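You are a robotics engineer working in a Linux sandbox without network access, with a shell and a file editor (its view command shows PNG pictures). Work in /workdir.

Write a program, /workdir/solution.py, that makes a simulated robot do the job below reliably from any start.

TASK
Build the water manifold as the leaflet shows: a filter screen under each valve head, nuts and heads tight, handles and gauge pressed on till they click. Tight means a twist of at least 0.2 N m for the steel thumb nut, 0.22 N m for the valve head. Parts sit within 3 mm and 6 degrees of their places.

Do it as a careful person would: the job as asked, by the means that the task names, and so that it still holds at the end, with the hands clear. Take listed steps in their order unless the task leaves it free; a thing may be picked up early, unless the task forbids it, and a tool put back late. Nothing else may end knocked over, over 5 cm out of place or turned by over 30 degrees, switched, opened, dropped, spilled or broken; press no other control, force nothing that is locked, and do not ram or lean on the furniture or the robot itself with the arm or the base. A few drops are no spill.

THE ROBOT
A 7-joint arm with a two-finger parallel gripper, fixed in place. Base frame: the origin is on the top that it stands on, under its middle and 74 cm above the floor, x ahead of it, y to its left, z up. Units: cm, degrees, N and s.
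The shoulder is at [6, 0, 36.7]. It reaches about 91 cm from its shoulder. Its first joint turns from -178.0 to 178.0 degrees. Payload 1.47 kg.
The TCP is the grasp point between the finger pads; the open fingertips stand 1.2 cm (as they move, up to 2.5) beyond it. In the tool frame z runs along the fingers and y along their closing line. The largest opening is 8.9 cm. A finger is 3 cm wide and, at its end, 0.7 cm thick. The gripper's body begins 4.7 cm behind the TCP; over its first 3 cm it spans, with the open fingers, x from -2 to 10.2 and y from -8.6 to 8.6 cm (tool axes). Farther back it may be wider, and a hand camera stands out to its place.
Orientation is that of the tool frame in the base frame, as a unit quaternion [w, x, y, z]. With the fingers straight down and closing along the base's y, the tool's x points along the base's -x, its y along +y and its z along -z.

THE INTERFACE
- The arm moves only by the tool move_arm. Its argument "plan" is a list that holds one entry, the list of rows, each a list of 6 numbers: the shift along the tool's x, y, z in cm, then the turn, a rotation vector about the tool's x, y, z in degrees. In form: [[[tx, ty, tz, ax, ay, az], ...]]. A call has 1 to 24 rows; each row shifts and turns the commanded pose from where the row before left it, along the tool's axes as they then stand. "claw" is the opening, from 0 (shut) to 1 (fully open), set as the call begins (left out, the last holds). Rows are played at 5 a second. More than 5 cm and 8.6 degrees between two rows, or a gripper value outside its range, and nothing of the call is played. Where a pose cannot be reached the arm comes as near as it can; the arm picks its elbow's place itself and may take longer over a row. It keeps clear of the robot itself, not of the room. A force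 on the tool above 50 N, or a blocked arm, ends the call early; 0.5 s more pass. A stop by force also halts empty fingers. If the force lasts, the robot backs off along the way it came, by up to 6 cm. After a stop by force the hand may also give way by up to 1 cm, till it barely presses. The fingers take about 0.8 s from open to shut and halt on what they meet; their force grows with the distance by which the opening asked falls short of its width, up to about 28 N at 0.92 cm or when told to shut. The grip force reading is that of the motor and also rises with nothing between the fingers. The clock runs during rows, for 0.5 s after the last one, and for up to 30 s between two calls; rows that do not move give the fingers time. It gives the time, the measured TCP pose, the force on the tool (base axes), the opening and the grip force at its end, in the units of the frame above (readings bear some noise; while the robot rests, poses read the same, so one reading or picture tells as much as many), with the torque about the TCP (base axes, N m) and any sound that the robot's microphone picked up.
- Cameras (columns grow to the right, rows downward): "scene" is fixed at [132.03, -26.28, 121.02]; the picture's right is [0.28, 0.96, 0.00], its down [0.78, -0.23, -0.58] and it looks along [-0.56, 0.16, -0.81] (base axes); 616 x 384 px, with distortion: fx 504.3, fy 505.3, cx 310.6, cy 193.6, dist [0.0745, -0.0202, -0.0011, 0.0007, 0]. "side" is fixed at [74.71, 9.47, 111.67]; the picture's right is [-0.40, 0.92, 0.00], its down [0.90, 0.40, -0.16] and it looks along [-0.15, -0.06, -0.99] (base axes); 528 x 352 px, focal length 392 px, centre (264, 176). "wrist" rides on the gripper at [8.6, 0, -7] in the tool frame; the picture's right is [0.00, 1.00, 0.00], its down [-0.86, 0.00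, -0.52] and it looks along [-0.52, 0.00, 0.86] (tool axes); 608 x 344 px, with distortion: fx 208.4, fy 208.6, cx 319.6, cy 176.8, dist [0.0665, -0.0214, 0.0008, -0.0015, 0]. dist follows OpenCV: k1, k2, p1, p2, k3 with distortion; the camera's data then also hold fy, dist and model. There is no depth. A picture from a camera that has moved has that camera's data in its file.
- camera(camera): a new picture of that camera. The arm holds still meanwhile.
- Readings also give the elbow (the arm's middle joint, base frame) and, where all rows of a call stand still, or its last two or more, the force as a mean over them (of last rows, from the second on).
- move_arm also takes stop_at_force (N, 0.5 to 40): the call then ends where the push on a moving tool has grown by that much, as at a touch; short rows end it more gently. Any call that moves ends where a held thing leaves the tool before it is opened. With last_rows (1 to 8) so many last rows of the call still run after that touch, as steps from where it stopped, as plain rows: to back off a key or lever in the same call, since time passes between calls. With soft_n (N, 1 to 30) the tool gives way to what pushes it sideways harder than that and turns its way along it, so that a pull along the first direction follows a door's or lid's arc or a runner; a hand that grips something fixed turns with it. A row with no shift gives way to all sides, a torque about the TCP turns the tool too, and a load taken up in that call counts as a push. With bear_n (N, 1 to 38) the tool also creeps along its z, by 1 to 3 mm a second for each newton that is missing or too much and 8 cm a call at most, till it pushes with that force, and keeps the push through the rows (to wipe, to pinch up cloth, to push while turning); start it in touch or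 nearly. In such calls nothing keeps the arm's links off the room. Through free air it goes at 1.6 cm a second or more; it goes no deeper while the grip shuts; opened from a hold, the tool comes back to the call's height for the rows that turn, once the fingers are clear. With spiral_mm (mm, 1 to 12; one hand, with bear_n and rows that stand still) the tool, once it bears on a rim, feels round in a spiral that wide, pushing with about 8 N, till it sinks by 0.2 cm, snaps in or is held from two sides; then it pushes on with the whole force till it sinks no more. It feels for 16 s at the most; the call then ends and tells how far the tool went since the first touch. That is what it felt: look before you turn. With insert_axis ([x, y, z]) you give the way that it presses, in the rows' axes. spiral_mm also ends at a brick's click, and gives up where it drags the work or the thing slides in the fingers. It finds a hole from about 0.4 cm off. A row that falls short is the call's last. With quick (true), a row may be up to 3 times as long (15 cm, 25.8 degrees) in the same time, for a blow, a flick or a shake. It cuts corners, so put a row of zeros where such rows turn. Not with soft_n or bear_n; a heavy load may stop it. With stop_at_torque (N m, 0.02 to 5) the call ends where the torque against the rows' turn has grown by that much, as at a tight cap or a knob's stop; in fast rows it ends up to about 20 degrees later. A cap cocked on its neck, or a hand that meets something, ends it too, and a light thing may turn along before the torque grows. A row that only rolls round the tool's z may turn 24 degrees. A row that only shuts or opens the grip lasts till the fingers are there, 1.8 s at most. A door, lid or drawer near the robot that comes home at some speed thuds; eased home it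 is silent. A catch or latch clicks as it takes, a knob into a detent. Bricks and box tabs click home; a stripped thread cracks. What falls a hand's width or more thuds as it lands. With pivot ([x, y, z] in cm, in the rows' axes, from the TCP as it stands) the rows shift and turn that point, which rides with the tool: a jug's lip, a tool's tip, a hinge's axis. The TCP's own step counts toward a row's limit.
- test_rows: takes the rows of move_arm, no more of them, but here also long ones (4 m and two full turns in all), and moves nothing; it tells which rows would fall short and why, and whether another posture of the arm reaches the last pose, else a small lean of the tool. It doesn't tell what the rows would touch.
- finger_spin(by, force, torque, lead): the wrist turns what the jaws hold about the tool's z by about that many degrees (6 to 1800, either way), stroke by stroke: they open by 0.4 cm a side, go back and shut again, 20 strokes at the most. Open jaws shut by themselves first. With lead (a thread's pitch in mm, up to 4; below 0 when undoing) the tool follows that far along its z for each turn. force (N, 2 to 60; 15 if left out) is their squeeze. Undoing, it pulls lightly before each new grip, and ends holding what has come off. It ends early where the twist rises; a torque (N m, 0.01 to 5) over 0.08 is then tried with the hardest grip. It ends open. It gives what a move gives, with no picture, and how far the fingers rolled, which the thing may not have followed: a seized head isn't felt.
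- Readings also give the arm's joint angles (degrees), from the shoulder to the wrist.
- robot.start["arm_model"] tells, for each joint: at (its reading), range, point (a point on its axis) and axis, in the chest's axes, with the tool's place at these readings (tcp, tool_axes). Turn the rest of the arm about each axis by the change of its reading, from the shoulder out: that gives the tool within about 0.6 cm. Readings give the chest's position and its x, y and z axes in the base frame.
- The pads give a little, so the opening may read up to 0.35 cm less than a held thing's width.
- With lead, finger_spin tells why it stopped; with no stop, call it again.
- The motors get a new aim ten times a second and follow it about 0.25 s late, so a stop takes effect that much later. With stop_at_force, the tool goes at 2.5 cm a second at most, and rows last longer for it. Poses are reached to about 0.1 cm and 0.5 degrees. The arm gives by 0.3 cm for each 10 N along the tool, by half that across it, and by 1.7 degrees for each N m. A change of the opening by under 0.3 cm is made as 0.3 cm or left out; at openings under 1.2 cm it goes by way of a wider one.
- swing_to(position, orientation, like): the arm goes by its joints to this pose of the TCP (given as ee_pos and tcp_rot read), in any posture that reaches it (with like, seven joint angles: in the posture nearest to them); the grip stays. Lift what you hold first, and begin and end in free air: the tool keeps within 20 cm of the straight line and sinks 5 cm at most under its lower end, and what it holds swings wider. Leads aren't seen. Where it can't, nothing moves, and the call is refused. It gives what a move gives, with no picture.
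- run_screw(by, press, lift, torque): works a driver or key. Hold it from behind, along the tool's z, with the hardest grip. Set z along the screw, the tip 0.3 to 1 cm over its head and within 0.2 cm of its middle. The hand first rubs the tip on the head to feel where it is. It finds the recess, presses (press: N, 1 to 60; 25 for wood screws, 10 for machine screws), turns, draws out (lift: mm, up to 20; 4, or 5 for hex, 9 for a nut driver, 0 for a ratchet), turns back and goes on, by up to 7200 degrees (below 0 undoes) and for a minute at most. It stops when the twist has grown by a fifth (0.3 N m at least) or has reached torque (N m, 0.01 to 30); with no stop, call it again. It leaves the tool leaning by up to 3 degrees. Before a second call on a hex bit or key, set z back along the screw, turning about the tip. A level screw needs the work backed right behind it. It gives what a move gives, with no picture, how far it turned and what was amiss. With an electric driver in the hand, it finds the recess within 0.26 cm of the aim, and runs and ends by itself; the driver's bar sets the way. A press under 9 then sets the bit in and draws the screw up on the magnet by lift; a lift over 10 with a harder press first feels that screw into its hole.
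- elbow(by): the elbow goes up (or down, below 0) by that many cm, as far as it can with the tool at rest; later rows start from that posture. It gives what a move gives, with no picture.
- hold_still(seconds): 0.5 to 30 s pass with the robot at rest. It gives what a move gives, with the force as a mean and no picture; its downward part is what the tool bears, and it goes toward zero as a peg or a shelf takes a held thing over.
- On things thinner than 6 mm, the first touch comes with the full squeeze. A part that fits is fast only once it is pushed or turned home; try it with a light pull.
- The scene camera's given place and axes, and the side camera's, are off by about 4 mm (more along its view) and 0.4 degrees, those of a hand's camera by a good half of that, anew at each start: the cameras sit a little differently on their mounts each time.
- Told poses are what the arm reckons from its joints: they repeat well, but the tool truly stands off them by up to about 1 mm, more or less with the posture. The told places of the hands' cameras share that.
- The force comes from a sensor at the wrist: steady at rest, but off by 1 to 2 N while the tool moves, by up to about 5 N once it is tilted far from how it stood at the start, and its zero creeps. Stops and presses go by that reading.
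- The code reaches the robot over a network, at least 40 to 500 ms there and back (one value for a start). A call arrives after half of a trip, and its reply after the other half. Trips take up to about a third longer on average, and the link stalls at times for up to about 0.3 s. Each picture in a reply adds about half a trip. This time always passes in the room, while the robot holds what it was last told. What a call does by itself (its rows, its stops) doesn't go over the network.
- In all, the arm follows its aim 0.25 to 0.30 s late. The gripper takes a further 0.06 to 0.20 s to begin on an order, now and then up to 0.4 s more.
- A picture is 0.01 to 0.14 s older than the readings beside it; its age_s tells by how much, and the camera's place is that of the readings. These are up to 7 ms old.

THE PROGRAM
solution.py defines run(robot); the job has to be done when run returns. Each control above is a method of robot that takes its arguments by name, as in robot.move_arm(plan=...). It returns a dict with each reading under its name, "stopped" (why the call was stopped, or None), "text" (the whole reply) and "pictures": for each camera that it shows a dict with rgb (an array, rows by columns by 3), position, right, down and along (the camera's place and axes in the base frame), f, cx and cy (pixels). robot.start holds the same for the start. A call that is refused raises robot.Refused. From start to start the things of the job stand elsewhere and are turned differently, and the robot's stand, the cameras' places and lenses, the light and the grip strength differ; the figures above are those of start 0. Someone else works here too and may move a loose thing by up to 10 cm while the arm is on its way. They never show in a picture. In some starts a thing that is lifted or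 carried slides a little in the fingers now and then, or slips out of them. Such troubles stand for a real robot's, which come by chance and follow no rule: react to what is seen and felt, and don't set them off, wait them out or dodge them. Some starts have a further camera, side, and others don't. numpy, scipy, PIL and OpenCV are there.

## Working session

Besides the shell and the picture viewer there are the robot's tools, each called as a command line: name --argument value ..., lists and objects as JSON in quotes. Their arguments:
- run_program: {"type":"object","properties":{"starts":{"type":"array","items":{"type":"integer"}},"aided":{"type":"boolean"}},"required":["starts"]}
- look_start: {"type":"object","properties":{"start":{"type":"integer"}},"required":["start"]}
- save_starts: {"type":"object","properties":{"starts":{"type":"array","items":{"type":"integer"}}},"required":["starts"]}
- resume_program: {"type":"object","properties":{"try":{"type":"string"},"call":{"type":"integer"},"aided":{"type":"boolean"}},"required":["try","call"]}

Start 0 reads:
t: 0.0
ee_pos: [37.39, 34.18, 32.06]
tcp_rot: [0.0, 0.0, 1.0, 0.0]
force: [0.0, 0.0, 0.0]
ft_torque: [0.0, 0.0, 0.0]
finger_gap: 8.87
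grasp_force: 0.0
joint angles: [41.5, -0.6, 5.9, 118.7, 0.1, 61.9, -132.7]
elbow: [9.31, 3.69, 66.1]
chest position: [0.01, 0.0, 36.72]
chest axes: [[1.0, 0.0003, 0.0], [-0.0003, 1.0, 0.0], [0.0, 0.0, 1.0]]
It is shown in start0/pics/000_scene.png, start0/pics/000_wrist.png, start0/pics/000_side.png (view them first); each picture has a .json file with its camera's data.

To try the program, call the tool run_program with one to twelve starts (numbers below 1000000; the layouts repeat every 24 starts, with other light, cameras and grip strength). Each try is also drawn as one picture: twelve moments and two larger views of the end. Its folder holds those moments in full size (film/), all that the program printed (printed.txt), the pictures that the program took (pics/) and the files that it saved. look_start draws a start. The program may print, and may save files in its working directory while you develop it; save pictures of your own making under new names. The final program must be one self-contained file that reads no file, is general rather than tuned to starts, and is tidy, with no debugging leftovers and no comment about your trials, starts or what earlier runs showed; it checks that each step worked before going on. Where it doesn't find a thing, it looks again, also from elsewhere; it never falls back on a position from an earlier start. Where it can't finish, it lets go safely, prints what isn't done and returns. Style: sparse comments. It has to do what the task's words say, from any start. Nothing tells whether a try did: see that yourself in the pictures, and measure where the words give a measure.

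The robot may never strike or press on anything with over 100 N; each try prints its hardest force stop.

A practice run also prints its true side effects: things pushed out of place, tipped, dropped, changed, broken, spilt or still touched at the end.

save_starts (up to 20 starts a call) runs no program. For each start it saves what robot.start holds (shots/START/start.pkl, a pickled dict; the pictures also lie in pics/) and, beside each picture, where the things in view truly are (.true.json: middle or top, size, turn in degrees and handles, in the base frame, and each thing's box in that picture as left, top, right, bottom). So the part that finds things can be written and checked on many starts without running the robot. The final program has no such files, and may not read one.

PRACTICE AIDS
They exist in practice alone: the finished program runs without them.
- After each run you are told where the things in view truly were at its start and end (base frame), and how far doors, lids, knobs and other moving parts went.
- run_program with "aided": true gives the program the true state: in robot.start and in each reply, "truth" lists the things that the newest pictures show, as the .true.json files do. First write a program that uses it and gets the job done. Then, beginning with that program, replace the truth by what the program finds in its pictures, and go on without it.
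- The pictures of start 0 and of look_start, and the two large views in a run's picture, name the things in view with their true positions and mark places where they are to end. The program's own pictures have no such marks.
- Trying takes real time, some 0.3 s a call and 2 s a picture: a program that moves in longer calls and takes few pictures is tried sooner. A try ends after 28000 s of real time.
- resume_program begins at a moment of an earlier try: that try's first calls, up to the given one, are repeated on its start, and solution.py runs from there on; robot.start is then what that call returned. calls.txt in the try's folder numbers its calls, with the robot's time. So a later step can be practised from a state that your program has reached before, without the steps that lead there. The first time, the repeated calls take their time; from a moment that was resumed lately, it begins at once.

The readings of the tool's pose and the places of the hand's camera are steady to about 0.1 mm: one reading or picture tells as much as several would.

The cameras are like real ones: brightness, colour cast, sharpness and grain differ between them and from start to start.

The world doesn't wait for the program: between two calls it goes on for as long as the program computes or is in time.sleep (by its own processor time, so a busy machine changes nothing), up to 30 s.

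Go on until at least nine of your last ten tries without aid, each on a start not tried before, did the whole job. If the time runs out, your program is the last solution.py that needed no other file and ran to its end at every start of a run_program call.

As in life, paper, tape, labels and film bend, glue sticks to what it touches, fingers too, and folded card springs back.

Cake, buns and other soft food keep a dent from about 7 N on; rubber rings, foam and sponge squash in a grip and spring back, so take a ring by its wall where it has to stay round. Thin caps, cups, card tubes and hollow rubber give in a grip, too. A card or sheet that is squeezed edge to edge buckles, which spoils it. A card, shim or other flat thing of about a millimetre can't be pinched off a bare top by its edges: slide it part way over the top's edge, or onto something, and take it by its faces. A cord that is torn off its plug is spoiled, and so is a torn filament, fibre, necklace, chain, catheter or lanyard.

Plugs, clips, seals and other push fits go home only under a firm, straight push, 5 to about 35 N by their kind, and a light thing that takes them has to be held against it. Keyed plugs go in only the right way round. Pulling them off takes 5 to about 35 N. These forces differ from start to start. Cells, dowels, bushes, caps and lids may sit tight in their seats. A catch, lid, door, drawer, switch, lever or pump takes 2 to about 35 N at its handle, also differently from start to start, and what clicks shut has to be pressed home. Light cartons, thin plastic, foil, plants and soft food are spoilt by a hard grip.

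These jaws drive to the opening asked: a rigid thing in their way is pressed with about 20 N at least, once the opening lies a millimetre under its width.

```bash
cd /workdir; ls -laR . | head -50; cat start0/pics/*.json; nproc; free -g; python3 -c "import cv2, numpy, scipy; print(cv2.__version__, numpy.__version__, scipy.__version__)"
```

```text
.:
total 16
drwxr-xr-x  4 agent agent 4096 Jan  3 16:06 .
drwxr-xr-x 22 root  root  4096 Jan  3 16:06 ..
drwxr-xr-x  2 agent agent 4096 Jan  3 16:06 pics
drwxr-xr-x  3 agent agent 4096 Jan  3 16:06 start0

./pics:
total 8
drwxr-xr-x 2 agent agent 4096 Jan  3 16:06 .
drwxr-xr-x 4 agent agent 4096 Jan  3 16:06 ..

./start0:
total 12
drwxr-xr-x 3 agent agent 4096 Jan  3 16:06 .
drwxr-xr-x 4 agent agent 4096 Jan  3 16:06 ..
drwxr-xr-x 2 agent agent 4096 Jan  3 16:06 pics

./start0/pics:
total 964
drwxr-xr-x 2 agent agent   4096 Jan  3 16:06 .
drwxr-xr-x 3 agent agent   4096 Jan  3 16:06 ..
-rw-r--r-- 1 agent agent    275 Jan  1  1970 000_scene.json
-rw-r--r-- 1 agent agent 354719 Jan  1  1970 000_scene.png
-rw-r--r-- 1 agent agent    192 Jan  1  1970 000_side.json
-rw-r--r-- 1 agent agent 275390 Jan  1  1970 000_side.png
-rw-r--r-- 1 agent agent    271 Jan  1  1970 000_wrist.json
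-rw-r--r-- 1 agent agent 328054 Jan  1  1970 000_wrist.png
{"position": [132.03, -26.28, 121.02], "right": [0.2774, 0.9607, 0.0], "down": [0.7823, -0.2259, -0.5805], "along": [-0.5577, 0.161, -0.8143], "f": 504.3, "cx": 310.6, "cy": 193.6, "fy": 505.3, "dist": [0.0745, -0.0202, -0.0011, 0.0007, 0], "model": "radial", "age_s": 0.022}{"position": [74.71, 9.47, 111.67], "right": [-0.4022, 0.9156, 0.0], "down": [0.9038, 0.397, -0.16], "along": [-0.1465, -0.0643, -0.9871], "f": 392.1, "cx": 264.0, "cy": 176.0, "age_s": 0.023}{"position": [28.85, 34.15, 39.08], "right": [0.0008, 1.0, 0.0021], "down": [0.8562, -0.0018, 0.5166], "along": [0.5166, 0.0013, -0.8562], "f": 208.4, "cx": 319.6, "cy": 176.8, "fy": 208.6, "dist": [0.0665, -0.0214, 0.0008, -0.0015, 0], "model": "radial", "age_s": 0.032}2
               total        used        free      shared  buff/cache   available
Mem:               3           0           3           0           0           3
Swap:              0           0           0
4.12.0 2.3.5 1.16.1
```

View /workdir/start0/pics/000_scene.png

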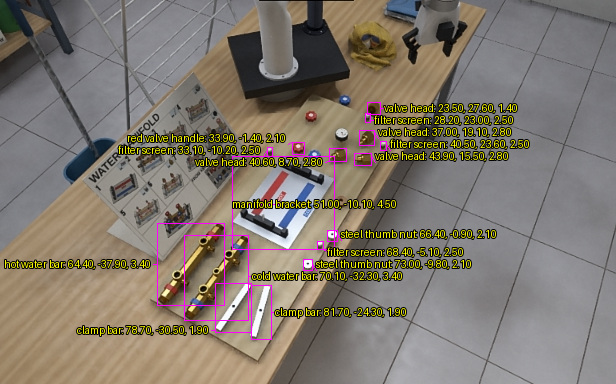

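View /workdir/start0/pics/000_wrist.png

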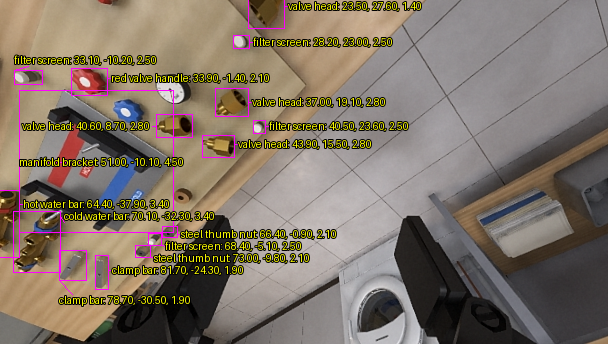

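View /workdir/start0/pics/000_side.png

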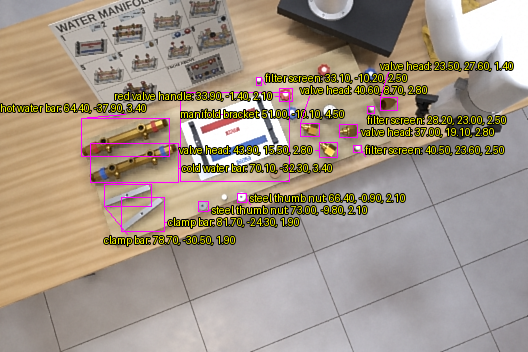

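save_starts --starts '[0,1,2,3,4,5,6,7,8,9,10,11]'

```text
shots/0: start.pkl, pics/000_scene.true.json, pics/000_wrist.true.json, pics/000_side.true.json
shots/1: start.pkl, pics/000_scene.true.json, pics/000_wrist.true.json, pics/000_side.true.json
shots/2: start.pkl, pics/000_scene.true.json, pics/000_wrist.true.json, pics/000_side.true.json
shots/3: start.pkl, pics/000_scene.true.json, pics/000_wrist.true.json, pics/000_side.true.json
shots/4: start.pkl, pics/000_scene.true.json, pics/000_wrist.true.json, pics/000_side.true.json
shots/5: start.pkl, pics/000_scene.true.json, pics/000_wrist.true.json, pics/000_side.true.json
shots/6: start.pkl, pics/000_scene.true.json, pics/000_wrist.true.json, pics/000_side.true.json
shots/7: start.pkl, pics/000_scene.true.json, pics/000_wrist.true.json, pics/000_side.true.json
shots/8: start.pkl, pics/000_scene.true.json, pics/000_wrist.true.json, pics/000_side.true.json
shots/9: start.pkl, pics/000_scene.true.json, pics/000_wrist.true.json, pics/000_side.true.json
shots/10: start.pkl, pics/000_scene.true.json, pics/000_wrist.true.json, pics/000_side.true.json
shots/11: start.pkl, pics/000_scene.true.json, pics/000_wrist.true.json, pics/000_side.true.json
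```

```bash
cd /workdir; cat shots/0/pics/000_scene.true.json; echo; python3 -c "
import pickle
d=pickle.load(open('shots/0/start.pkl','rb'))
for k,v in d.items():
    if k=='pictures':
        for c,p in v.items(): print(c,{kk:(vv if kk!='rgb' else vv.shape) for kk,vv in p.items()})
    else: print(k,v)
"; ls shots/0/pics
```

```text
{"time_s": 0.0, "things": [{"name": "manifold bracket", "centre": [51.0, -10.1, 4.5], "size": [27.0, 18.0, 6.5], "yaw": 135.0, "tilt": 0, "foot_top_z": [1.2, 7.7], "box": [232, 156, 334, 249]}, {"name": "hot water bar", "centre": [64.4, -37.9, 3.4], "size": [25.0, 4.3, 4.3], "yaw": 135.0, "tilt": 0, "foot_top_z": [1.2, 5.5], "box": [157, 223, 224, 305]}, {"name": "cold water bar", "centre": [70.1, -32.3, 3.4], "size": [25.0, 4.3, 4.3], "yaw": 135.0, "tilt": 0, "foot_top_z": [1.2, 5.5], "box": [184, 235, 248, 320]}, {"name": "clamp bar", "centre": [78.7, -30.5, 1.9], "size": [1.5, 13.2, 1.4], "yaw": -135.0, "tilt": 0, "foot_top_z": [1.2, 2.6], "box": [215, 283, 251, 332]}, {"name": "clamp bar", "centre": [81.7, -24.3, 1.9], "size": [1.5, 13.2, 1.4], "yaw": 62.0, "tilt": 0, "foot_top_z": [1.2, 2.6], "box": [251, 285, 271, 339]}, {"name": "filter screen", "centre": [68.4, -5.1, 2.5], "size": [1.5, 1.5, 2.6], "yaw": 107.0, "tilt": 0, "foot_top_z": [1.2, 3.8], "box": [317, 241, 323, 249]}, {"name": "filter screen", "centre": [33.1, -10.2, 2.5], "size": [1.5, 1.5, 2.6], "yaw": 77.0, "tilt": 0, "foot_top_z": [1.2, 3.8], "box": [267, 147, 272, 156]}, {"name": "filter screen", "centre": [40.5, 23.6, 2.5], "size": [1.5, 1.5, 2.6], "yaw": -116.0, "tilt": 0, "foot_top_z": [1.2, 3.8], "box": [380, 141, 386, 150]}, {"name": "filter screen", "centre": [28.2, 23.0, 2.5], "size": [1.5, 1.5, 2.6], "yaw": -136.0, "tilt": 0, "foot_top_z": [1.2, 3.8], "box":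 [365, 113, 370, 122]}, {"name": "steel thumb nut", "centre": [73.0, -9.8, 2.1], "size": [2.5, 2.5, 1.8], "yaw": -165.0, "tilt": 0, "foot_top_z": [1.2, 3.0], "box": [303, 259, 312, 270]}, {"name": "steel thumb nut", "centre": [66.4, -0.9, 2.1], "size": [2.5, 2.5, 1.8], "yaw": -151.0, "tilt": 0, "foot_top_z": [1.2, 3.0], "box": [327, 230, 337, 241]}, {"name": "valve head", "centre": [43.9, 15.5, 2.8], "size": [3.6, 3.1, 4.9], "yaw": -11.0, "tilt": 90, "foot_top_z": [1.2, 4.3], "box": [354, 153, 371, 165]}, {"name": "valve head", "centre": [40.6, 8.7, 2.8], "size": [3.6, 3.1, 4.9], "yaw": 6.0, "tilt": 90, "foot_top_z": [1.2, 4.3], "box": [329, 148, 346, 161]}, {"name": "valve head", "centre": [37.0, 19.1, 2.8], "size": [3.6, 3.1, 4.9], "yaw": 30.0, "tilt": 90, "foot_top_z": [1.2, 4.3], "box": [359, 130, 374, 145]}, {"name": "valve head", "centre": [23.5, 27.6, 1.4], "size": [3.6, 3.1, 4.9], "yaw": -138.0, "tilt": 108, "foot_top_z": [-0.8, 3.7], "box": [367, 102, 380, 114]}, {"name": "red valve handle", "centre": [33.9, -1.4, 2.1], "size": [3.7, 3.7, 1.8], "yaw": -55.0, "tilt": 0, "foot_top_z": [1.2, 3.0], "box": [292, 142, 304, 154]}]}
stopped None
text t: 0.0
ee_pos: [37.39, 34.18, 32.06]
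tcp_rot: [0.0, 0.0, 1.0, 0.0]
force: [0.0, 0.0, 0.0]
ft_torque: [0.0, 0.0, 0.0]
finger_gap: 8.87
grasp_force: 0.0
joint angles: [41.5, -0.6, 5.9, 118.7, 0.1, 61.9, -132.7]
elbow: [9.31, 3.69, 66.1]
chest position: [0.01, 0.0, 36.72]
chest axes: [[1.0, 0.0003, 0.0], [-0.0003, 1.0, 0.0], [0.0, 0.0, 1.0]]
t 0.0
ee_pos [37.39, 34.18, 32.06]
tcp_rot [0.0, 0.0, 1.0, 0.0]
force [0.0, 0.0, 0.0]
ft_torque [0.0, 0.0, 0.0]
finger_gap 8.87
grasp_force 0.0
joint angles [41.5, -0.6, 5.9, 118.7, 0.1, 61.9, -132.7]
elbow [9.31, 3.69, 66.1]
chest position [0.01, 0.0, 36.72]
chest axes [[1.0, 0.0003, 0.0], [-0.0003, 1.0, 0.0], [0.0, 0.0, 1.0]]
scene {'position': array([132.03, -26.28, 121.02]), 'right': array([0.2774, 0.9607, 0.    ]), 'down': array([ 0.7823, -0.2259, -0.5805]), 'along': array([-0.5577,  0.161 , -0.8143]), 'f': 504.3, 'cx': 310.6, 'cy': 193.6, 'fy': 505.3, 'dist': array([ 0.0745, -0.0202, -0.0011,  0.0007,  0.    ]), 'model': 'radial', 'age_s': 0.022, 'rgb': (384, 616, 3)}
wrist {'position': array([28.85, 34.15, 39.08]), 'right': array([8.0e-04, 1.0e+00, 2.1e-03]), 'down': array([ 0.8562, -0.0018,  0.5166]), 'along': array([ 0.5166,  0.0013, -0.8562]), 'f': 208.4, 'cx': 319.6, 'cy': 176.8, 'fy': 208.6, 'dist': array([ 0.0665, -0.0214,  0.0008, -0.0015,  0.    ]), 'model': 'radial', 'age_s': 0.032, 'rgb': (344, 608, 3)}
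side {'position': array([ 74.71,   9.47, 111.67]), 'right': array([-0.4022,  0.9156,  0.    ]), 'down': array([ 0.9038,  0.397 , -0.16  ]), 'along': array([-0.1465, -0.0643, -0.9871]), 'f': 392.1, 'cx': 264.0, 'cy': 176.0, 'age_s': 0.023, 'rgb': (352, 528, 3)}
arm_model {'at': [41.47, -0.6, 5.91, 118.72, 0.07, 61.88, -132.68], 'range': [[-175.0, 175.0], [-116.0, 118.0], [-175.0, 175.0], [-3.0, 181.0], [-175.0, 175.0], [-95.0, 178.0], [-175.0, 175.0]], 'point': [[6.0, 0.0, 0.0], [6.0, 0.0, 0.0], [5.77, -0.2, 29.3], [9.32, 3.66, 29.36], [32.26, 28.57, 20.05], [32.26, 28.57, 20.05], [37.41, 34.16, 10.35]], 'axis': [[0.0, 0.0, 1.0], [-0.6622, 0.7493, 0.0], [-0.0079, -0.0069, 0.9999], [-0.7359, 0.6771, -0.0011], [0.5975, 0.6487, -0.4714], [-0.7355, 0.6775, 0.0], [0.0, 0.0, -1.0]], 'slides': [False, False, False, False, False, False, False], 'tcp': [37.41, 34.16, -4.63], 'tool_axes': [[-1.0, -0.0005, 0.0], [-0.0005, 1.0, 0.0], [0.0, 0.0, -1.0]]}
000_scene.json
000_scene.png
000_scene.true.json
000_side.json
000_side.png
000_side.true.json
000_wrist.json
000_wrist.png
000_wrist.true.json
```

```bash
cd /workdir; mkdir -p tmp; cat > up.py <<'E'
import sys,cv2
src,dst=sys.argv[1],sys.argv[2]
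im=cv2.imread(src)
if len(sys.argv)>4:
    x0,y0,x1,y1=map(int,sys.argv[4:8]); im=im[y0:y1,x0:x1]
s=float(sys.argv[3])
cv2.imwrite(dst,cv2.resize(im,None,fx=s,fy=s,interpolation=cv2.INTER_CUBIC))
E
python3 up.py shots/0/pics/000_scene.png tmp/a.png 4 70 50 430 370; python3 up.py shots/0/pics/000_side.png tmp/b.png 4 40 0 420 240;  python3 up.py shots/0/pics/000_wrist.png tmp/c.png 4 0 0 320 300
python3 - <<'E'
import json
for s in range(12):
    seen={}
    for c in ['scene','side','wrist']:
        for t in json.load(open(f'/workdir/shots/{s}/pics/000_{c}.true.json'))['things']:
            seen[(t['name'],tuple(t['centre']))]=t
    print('--',s)
    for k,t in sorted(seen.items()): print('  ',t['name'],t['centre'],t['yaw'],t['tilt'],t['foot_top_z'], t['size'], {k:v for k,v in t.items() if k not in('name','centre','yaw','tilt','foot_top_z','size','box')})
    if s>2: break
E
```

```text
-- 0
   clamp bar [78.7, -30.5, 1.9] -135.0 0 [1.2, 2.6] [1.5, 13.2, 1.4] {}
   clamp bar [81.7, -24.3, 1.9] 62.0 0 [1.2, 2.6] [1.5, 13.2, 1.4] {}
   cold water bar [70.1, -32.3, 3.4] 135.0 0 [1.2, 5.5] [25.0, 4.3, 4.3] {}
   filter screen [28.2, 23.0, 2.5] -136.0 0 [1.2, 3.8] [1.5, 1.5, 2.6] {}
   filter screen [33.1, -10.2, 2.5] 77.0 0 [1.2, 3.8] [1.5, 1.5, 2.6] {}
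   filter screen [40.5, 23.6, 2.5] -116.0 0 [1.2, 3.8] [1.5, 1.5, 2.6] {}
   filter screen [68.4, -5.1, 2.5] 107.0 0 [1.2, 3.8] [1.5, 1.5, 2.6] {}
   hot water bar [64.4, -37.9, 3.4] 135.0 0 [1.2, 5.5] [25.0, 4.3, 4.3] {}
   manifold bracket [51.0, -10.1, 4.5] 135.0 0 [1.2, 7.7] [27.0, 18.0, 6.5] {}
   red valve handle [33.9, -1.4, 2.1] -55.0 0 [1.2, 3.0] [3.7, 3.7, 1.8] {}
   steel thumb nut [66.4, -0.9, 2.1] -151.0 0 [1.2, 3.0] [2.5, 2.5, 1.8] {}
   steel thumb nut [73.0, -9.8, 2.1] -165.0 0 [1.2, 3.0] [2.5, 2.5, 1.8] {}
   valve head [23.5, 27.6, 1.4] -138.0 108 [-0.8, 3.7] [3.6, 3.1, 4.9] {}
   valve head [37.0, 19.1, 2.8] 30.0 90 [1.2, 4.3] [3.6, 3.1, 4.9] {}
   valve head [40.6, 8.7, 2.8] 6.0 90 [1.2, 4.3] [3.6, 3.1, 4.9] {}
   valve head [43.9, 15.5, 2.8] -11.0 90 [1.2, 4.3] [3.6, 3.1, 4.9] {}
-- 1
   clamp bar [80.1, -17.3, 1.9] -109.0 0 [1.2, 2.6] [1.5, 13.2, 1.4] {}
   clamp bar [88.4, -14.1, 1.9] -153.0 10 [0.0, 3.7] [1.5, 13.2, 1.4] {}
   cold water bar [68.2, -16.9, 3.4] 138.0 0 [1.2, 5.5] [25.0, 4.3, 4.3] {}
   filter screen [26.9, 33.0, 2.5] 47.0 0 [1.2, 3.8] [1.5, 1.5, 2.6] {}
   filter screen [33.8, 26.9, 2.5] -61.0 0 [1.2, 3.8] [1.5, 1.5, 2.6] {}
   filter screen [35.5, 0.1, 2.5] -39.0 0 [1.2, 3.8] [1.5, 1.5, 2.6] {}
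   filter screen [48.2, 27.2, 2.5] -123.0 0 [1.2, 3.8] [1.5, 1.5, 2.6] {}
   hot water bar [62.9, -22.9, 3.4] 138.0 0 [1.2, 5.5] [25.0, 4.3, 4.3] {}
   manifold bracket [47.8, 4.1, 4.5] 138.0 0 [1.2, 7.7] [27.0, 18.0, 6.5] {}
   red valve handle [26.5, 12.1, 2.1] 110.0 0 [1.2, 3.0] [3.7, 3.7, 1.8] {}
   steel thumb nut [45.0, -12.8, 2.1] 159.0 0 [1.2, 3.0] [2.5, 2.5, 1.8] {}
   steel thumb nut [63.8, 5.5, 2.1] 31.0 0 [1.2, 3.0] [2.5, 2.5, 1.8] {}
   valve head [17.4, 9.5, 1.7] -42.0 129 [-1.0, 4.5] [3.6, 3.1, 4.9] {}
   valve head [23.2, 46.0, 1.4] -170.0 108 [-0.8, 3.7] [3.6, 3.1, 4.9] {}
   valve head [33.7, 35.8, 2.8] -50.0 90 [1.2, 4.3] [3.6, 3.1, 4.9] {}
   valve head [39.4, 31.4, 2.8] 36.0 90 [1.2, 4.3] [3.6, 3.1, 4.9] {}
-- 2
   blue valve handle [35.1, 73.5, 0.9] 80.0 0 [0.0, 1.8] [3.7, 3.7, 1.8] {}
   clamp bar [37.5, -4.5, 1.9] -177.0 0 [1.2, 2.6] [1.5, 13.2, 1.4] {}
   clamp bar [47.0, -12.9, 1.7] 22.0 9 [0.0, 3.5] [1.5, 13.2, 1.4] {}
   cold water bar [29.8, -0.1, 3.4] 93.0 0 [1.2, 5.5] [25.0, 4.3, 4.3] {}
   filter screen [40.5, 58.5, 2.5] 56.0 0 [1.2, 3.8] [1.5, 1.5, 2.6] {}
   filter screen [45.4, 73.1, 1.3] 43.0 0 [0.0, 2.6] [1.5, 1.5, 2.6] {}
   hot water bar [22.1, -7.8, 3.2] -75.0 1 [0.7, 5.6] [25.0, 4.3, 4.3] {}
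   manifold bracket [30.1, 29.2, 4.5] 93.0 0 [1.2, 7.7] [27.0, 18.0, 6.5] {}
   pressure gauge [48.1, 17.3, 3.2] -82.0 0 [1.2, 5.2] [4.0, 4.0, 4.0] {}
   red valve handle [28.7, 47.3, 2.1] 19.0 0 [1.2, 3.0] [3.7, 3.7, 1.8] {}
   steel thumb nut [46.0, 33.3, 2.1] -68.0 0 [1.2, 3.0] [2.5, 2.5, 1.8] {}
   steel thumb nut [48.5, 9.1, 2.1] 9.0 0 [1.2, 3.0] [2.5, 2.5, 1.8] {}
   valve head [31.5, 66.0, 2.8] -133.0 90 [1.2, 4.3] [3.6, 3.1, 4.9] {}
   valve head [45.2, 50.8, 2.8] 50.0 90 [1.2, 4.3] [3.6, 3.1, 4.9] {}
   valve head [47.3, 56.5, 2.0] -84.0 79 [-0.8, 4.8] [3.6, 3.1, 4.9] {}
   valve head [49.2, 43.3, 1.4] 60.0 108 [-1.6, 4.4] [3.6, 3.1, 4.9] {}
-- 3
   clamp bar [81.7, -22.4, 1.9] -138.0 0 [1.2, 2.6] [1.5, 13.2, 1.4] {}
   clamp bar [85.4, -19.0, 1.9] -138.0 0 [1.2, 2.6] [1.5, 13.2, 1.4] {}
   cold water bar [73.0, -23.8, 3.4] 132.0 0 [1.2, 5.5] [25.0, 4.3, 4.3] {}
   filter screen [27.3, 34.1, 0.7] -138.0 90 [-0.3, 1.8] [1.5, 1.5, 2.6] {}
   filter screen [38.7, -4.2, 2.5] 23.0 0 [1.2, 3.8] [1.5, 1.5, 2.6] {}
   filter screen [53.5, 26.5, 2.5] -119.0 0 [1.2, 3.8] [1.5, 1.5, 2.6] {}
   filter screen [67.5, 5.6, 2.5] -178.0 0 [1.2, 3.8] [1.5, 1.5, 2.6] {}
   hot water bar [67.1, -29.2, 3.4] 132.0 0 [1.2, 5.5] [25.0, 4.3, 4.3] {}
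   manifold bracket [54.8, -0.9, 4.5] 132.0 0 [1.2, 7.7] [27.0, 18.0, 6.5] {}
   red valve handle [38.5, 9.4, 2.1] 94.0 0 [1.2, 3.0] [3.7, 3.7, 1.8] {}
   steel thumb nut [70.8, 1.7, 2.1] -95.0 0 [1.2, 3.0] [2.5, 2.5, 1.8] {}
   steel thumb nut [87.9, -11.6, 2.1] 46.0 0 [1.2, 3.0] [2.5, 2.5, 1.8] {}
   valve head [26.1, 25.5, 2.8] -84.0 90 [1.2, 4.3] [3.6, 3.1, 4.9] {}
   valve head [35.8, 22.1, 2.8] 164.0 90 [1.2, 4.3] [3.6, 3.1, 4.9] {}
   valve head [42.4, 28.9, 2.8] 7.0 90 [1.2, 4.3] [3.6, 3.1, 4.9] {}
   valve head [42.8, 40.8, 1.8] 123.0 131 [-1.2, 4.9] [3.6, 3.1, 4.9] {}
```

View /workdir/tmp/a.png

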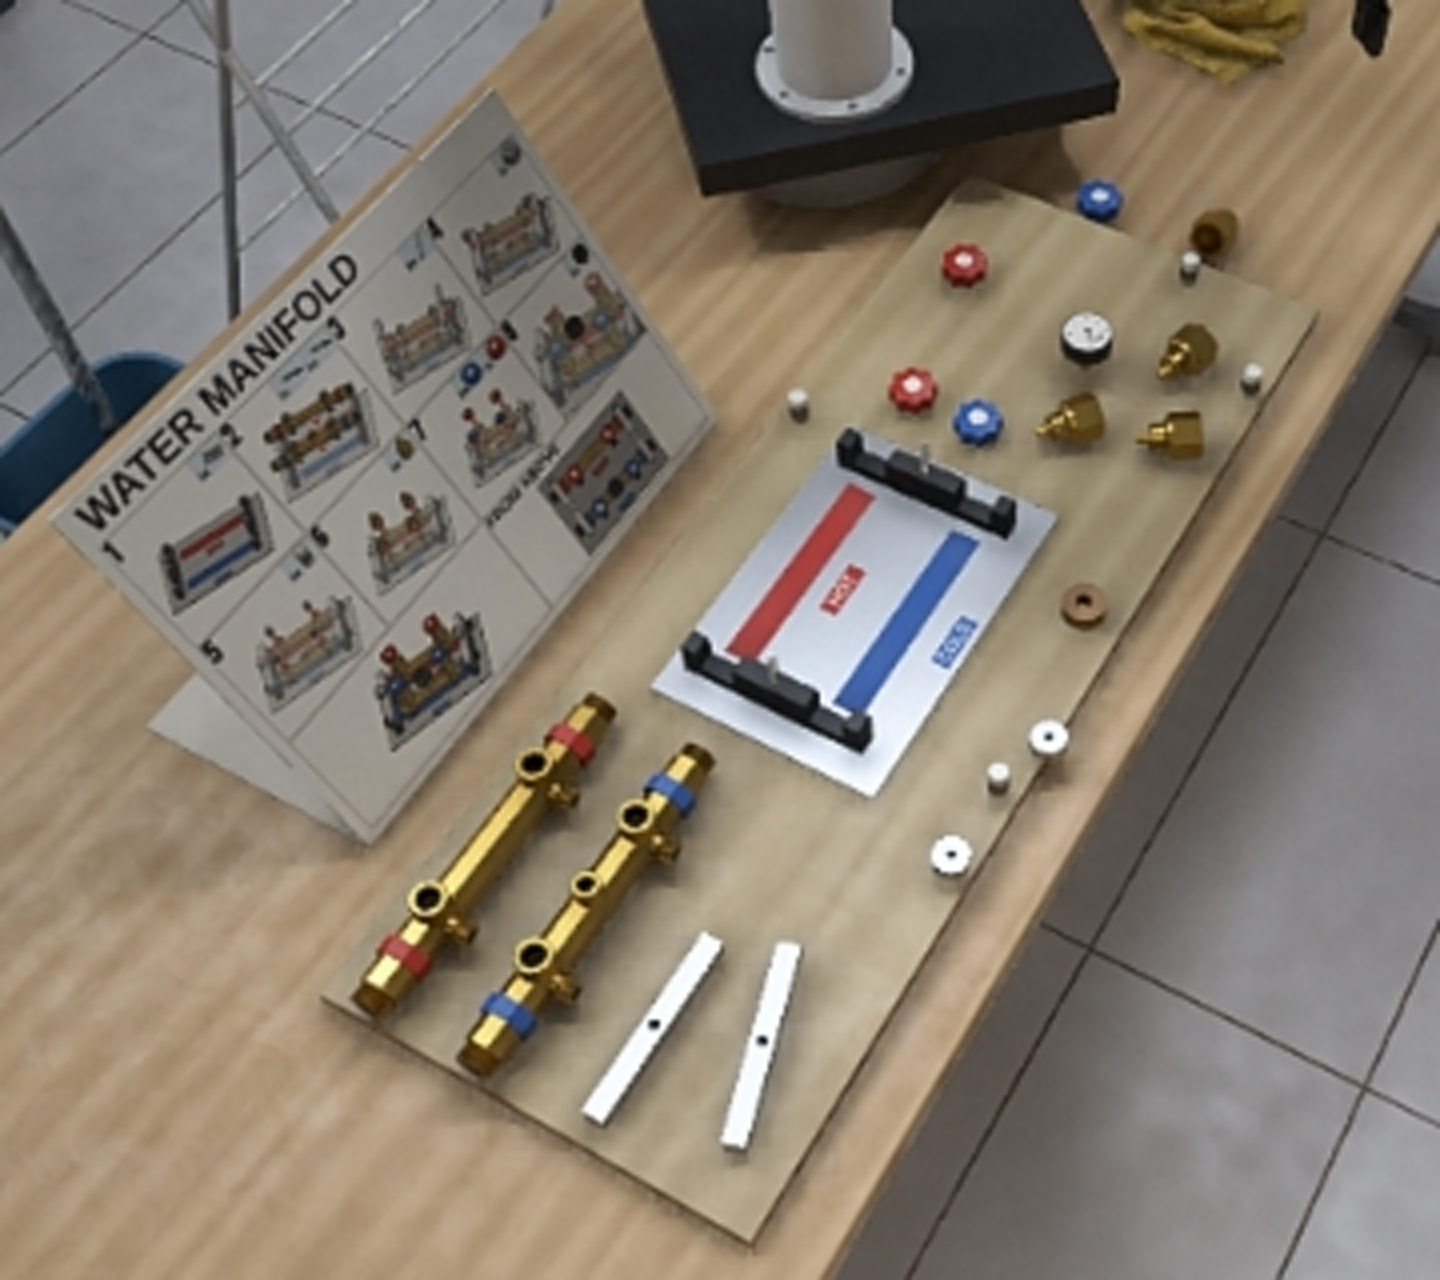

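View /workdir/tmp/b.png

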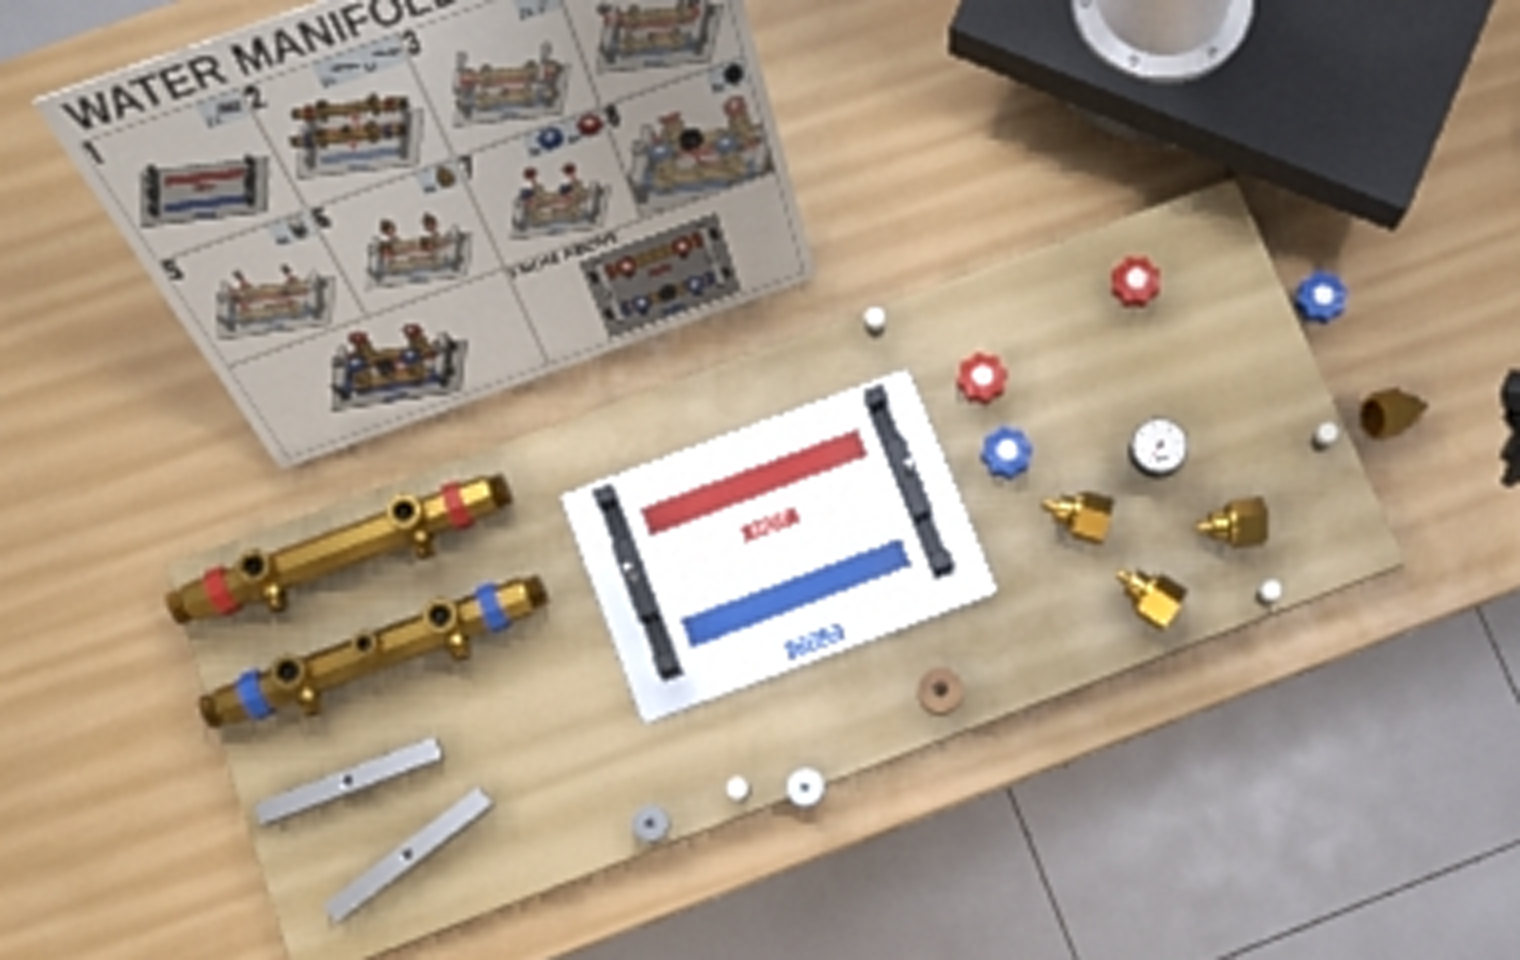

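View /workdir/tmp/c.png

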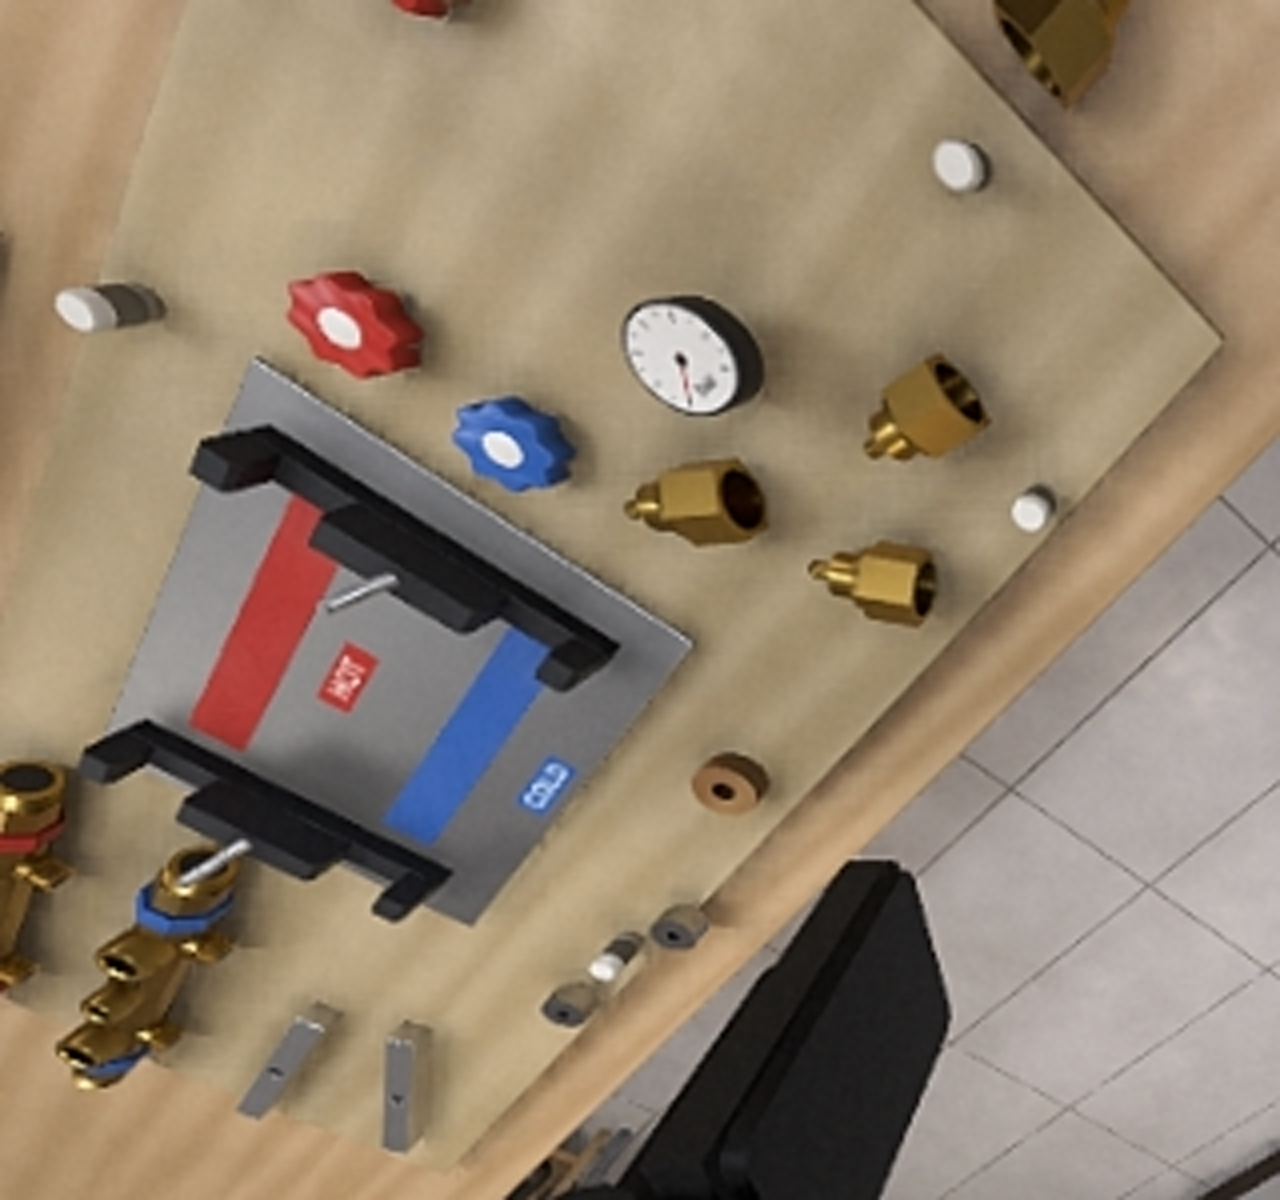

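save_starts --starts '[12,13,14,15,16,17,18,19,20,21,22,23]'

```text
shots/12: start.pkl, pics/000_scene.true.json, pics/000_wrist.true.json, pics/000_side.true.json
shots/13: start.pkl, pics/000_scene.true.json, pics/000_wrist.true.json, pics/000_side.true.json
shots/14: start.pkl, pics/000_scene.true.json, pics/000_wrist.true.json, pics/000_side.true.json
shots/15: start.pkl, pics/000_scene.true.json, pics/000_wrist.true.json, pics/000_side.true.json
shots/16: start.pkl, pics/000_scene.true.json, pics/000_wrist.true.json, pics/000_side.true.json
shots/17: start.pkl, pics/000_scene.true.json, pics/000_wrist.true.json, pics/000_side.true.json
shots/18: start.pkl, pics/000_scene.true.json, pics/000_wrist.true.json, pics/000_side.true.json
shots/19: start.pkl, pics/000_scene.true.json, pics/000_wrist.true.json, pics/000_side.true.json
shots/20: start.pkl, pics/000_scene.true.json, pics/000_wrist.true.json, pics/000_side.true.json
shots/21: start.pkl, pics/000_scene.true.json, pics/000_wrist.true.json, pics/000_side.true.json
shots/22: start.pkl, pics/000_scene.true.json, pics/000_wrist.true.json, pics/000_side.true.json
shots/23: start.pkl, pics/000_scene.true.json, pics/000_wrist.true.json, pics/000_side.true.json
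```

```bash
cd /workdir; python3 - <<'E'
import cv2, numpy as np
for k in range(4):
    ims=[]
    for s in range(6*k,6*k+6):
        im=cv2.imread(f'shots/{s}/pics/000_scene.png')
        im=cv2.resize(im,(924,576),interpolation=cv2.INTER_CUBIC)
        cv2.putText(im,str(s),(10,30),0,1,(0,255,255),2)
        ims.append(im)
    cv2.imwrite(f'tmp/m{k}.png',np.vstack([np.hstack(ims[i:i+2]) for i in (0,2,4)]))
E
ls shots/*/pics/*side.png | wc -l
```

```text
24
```

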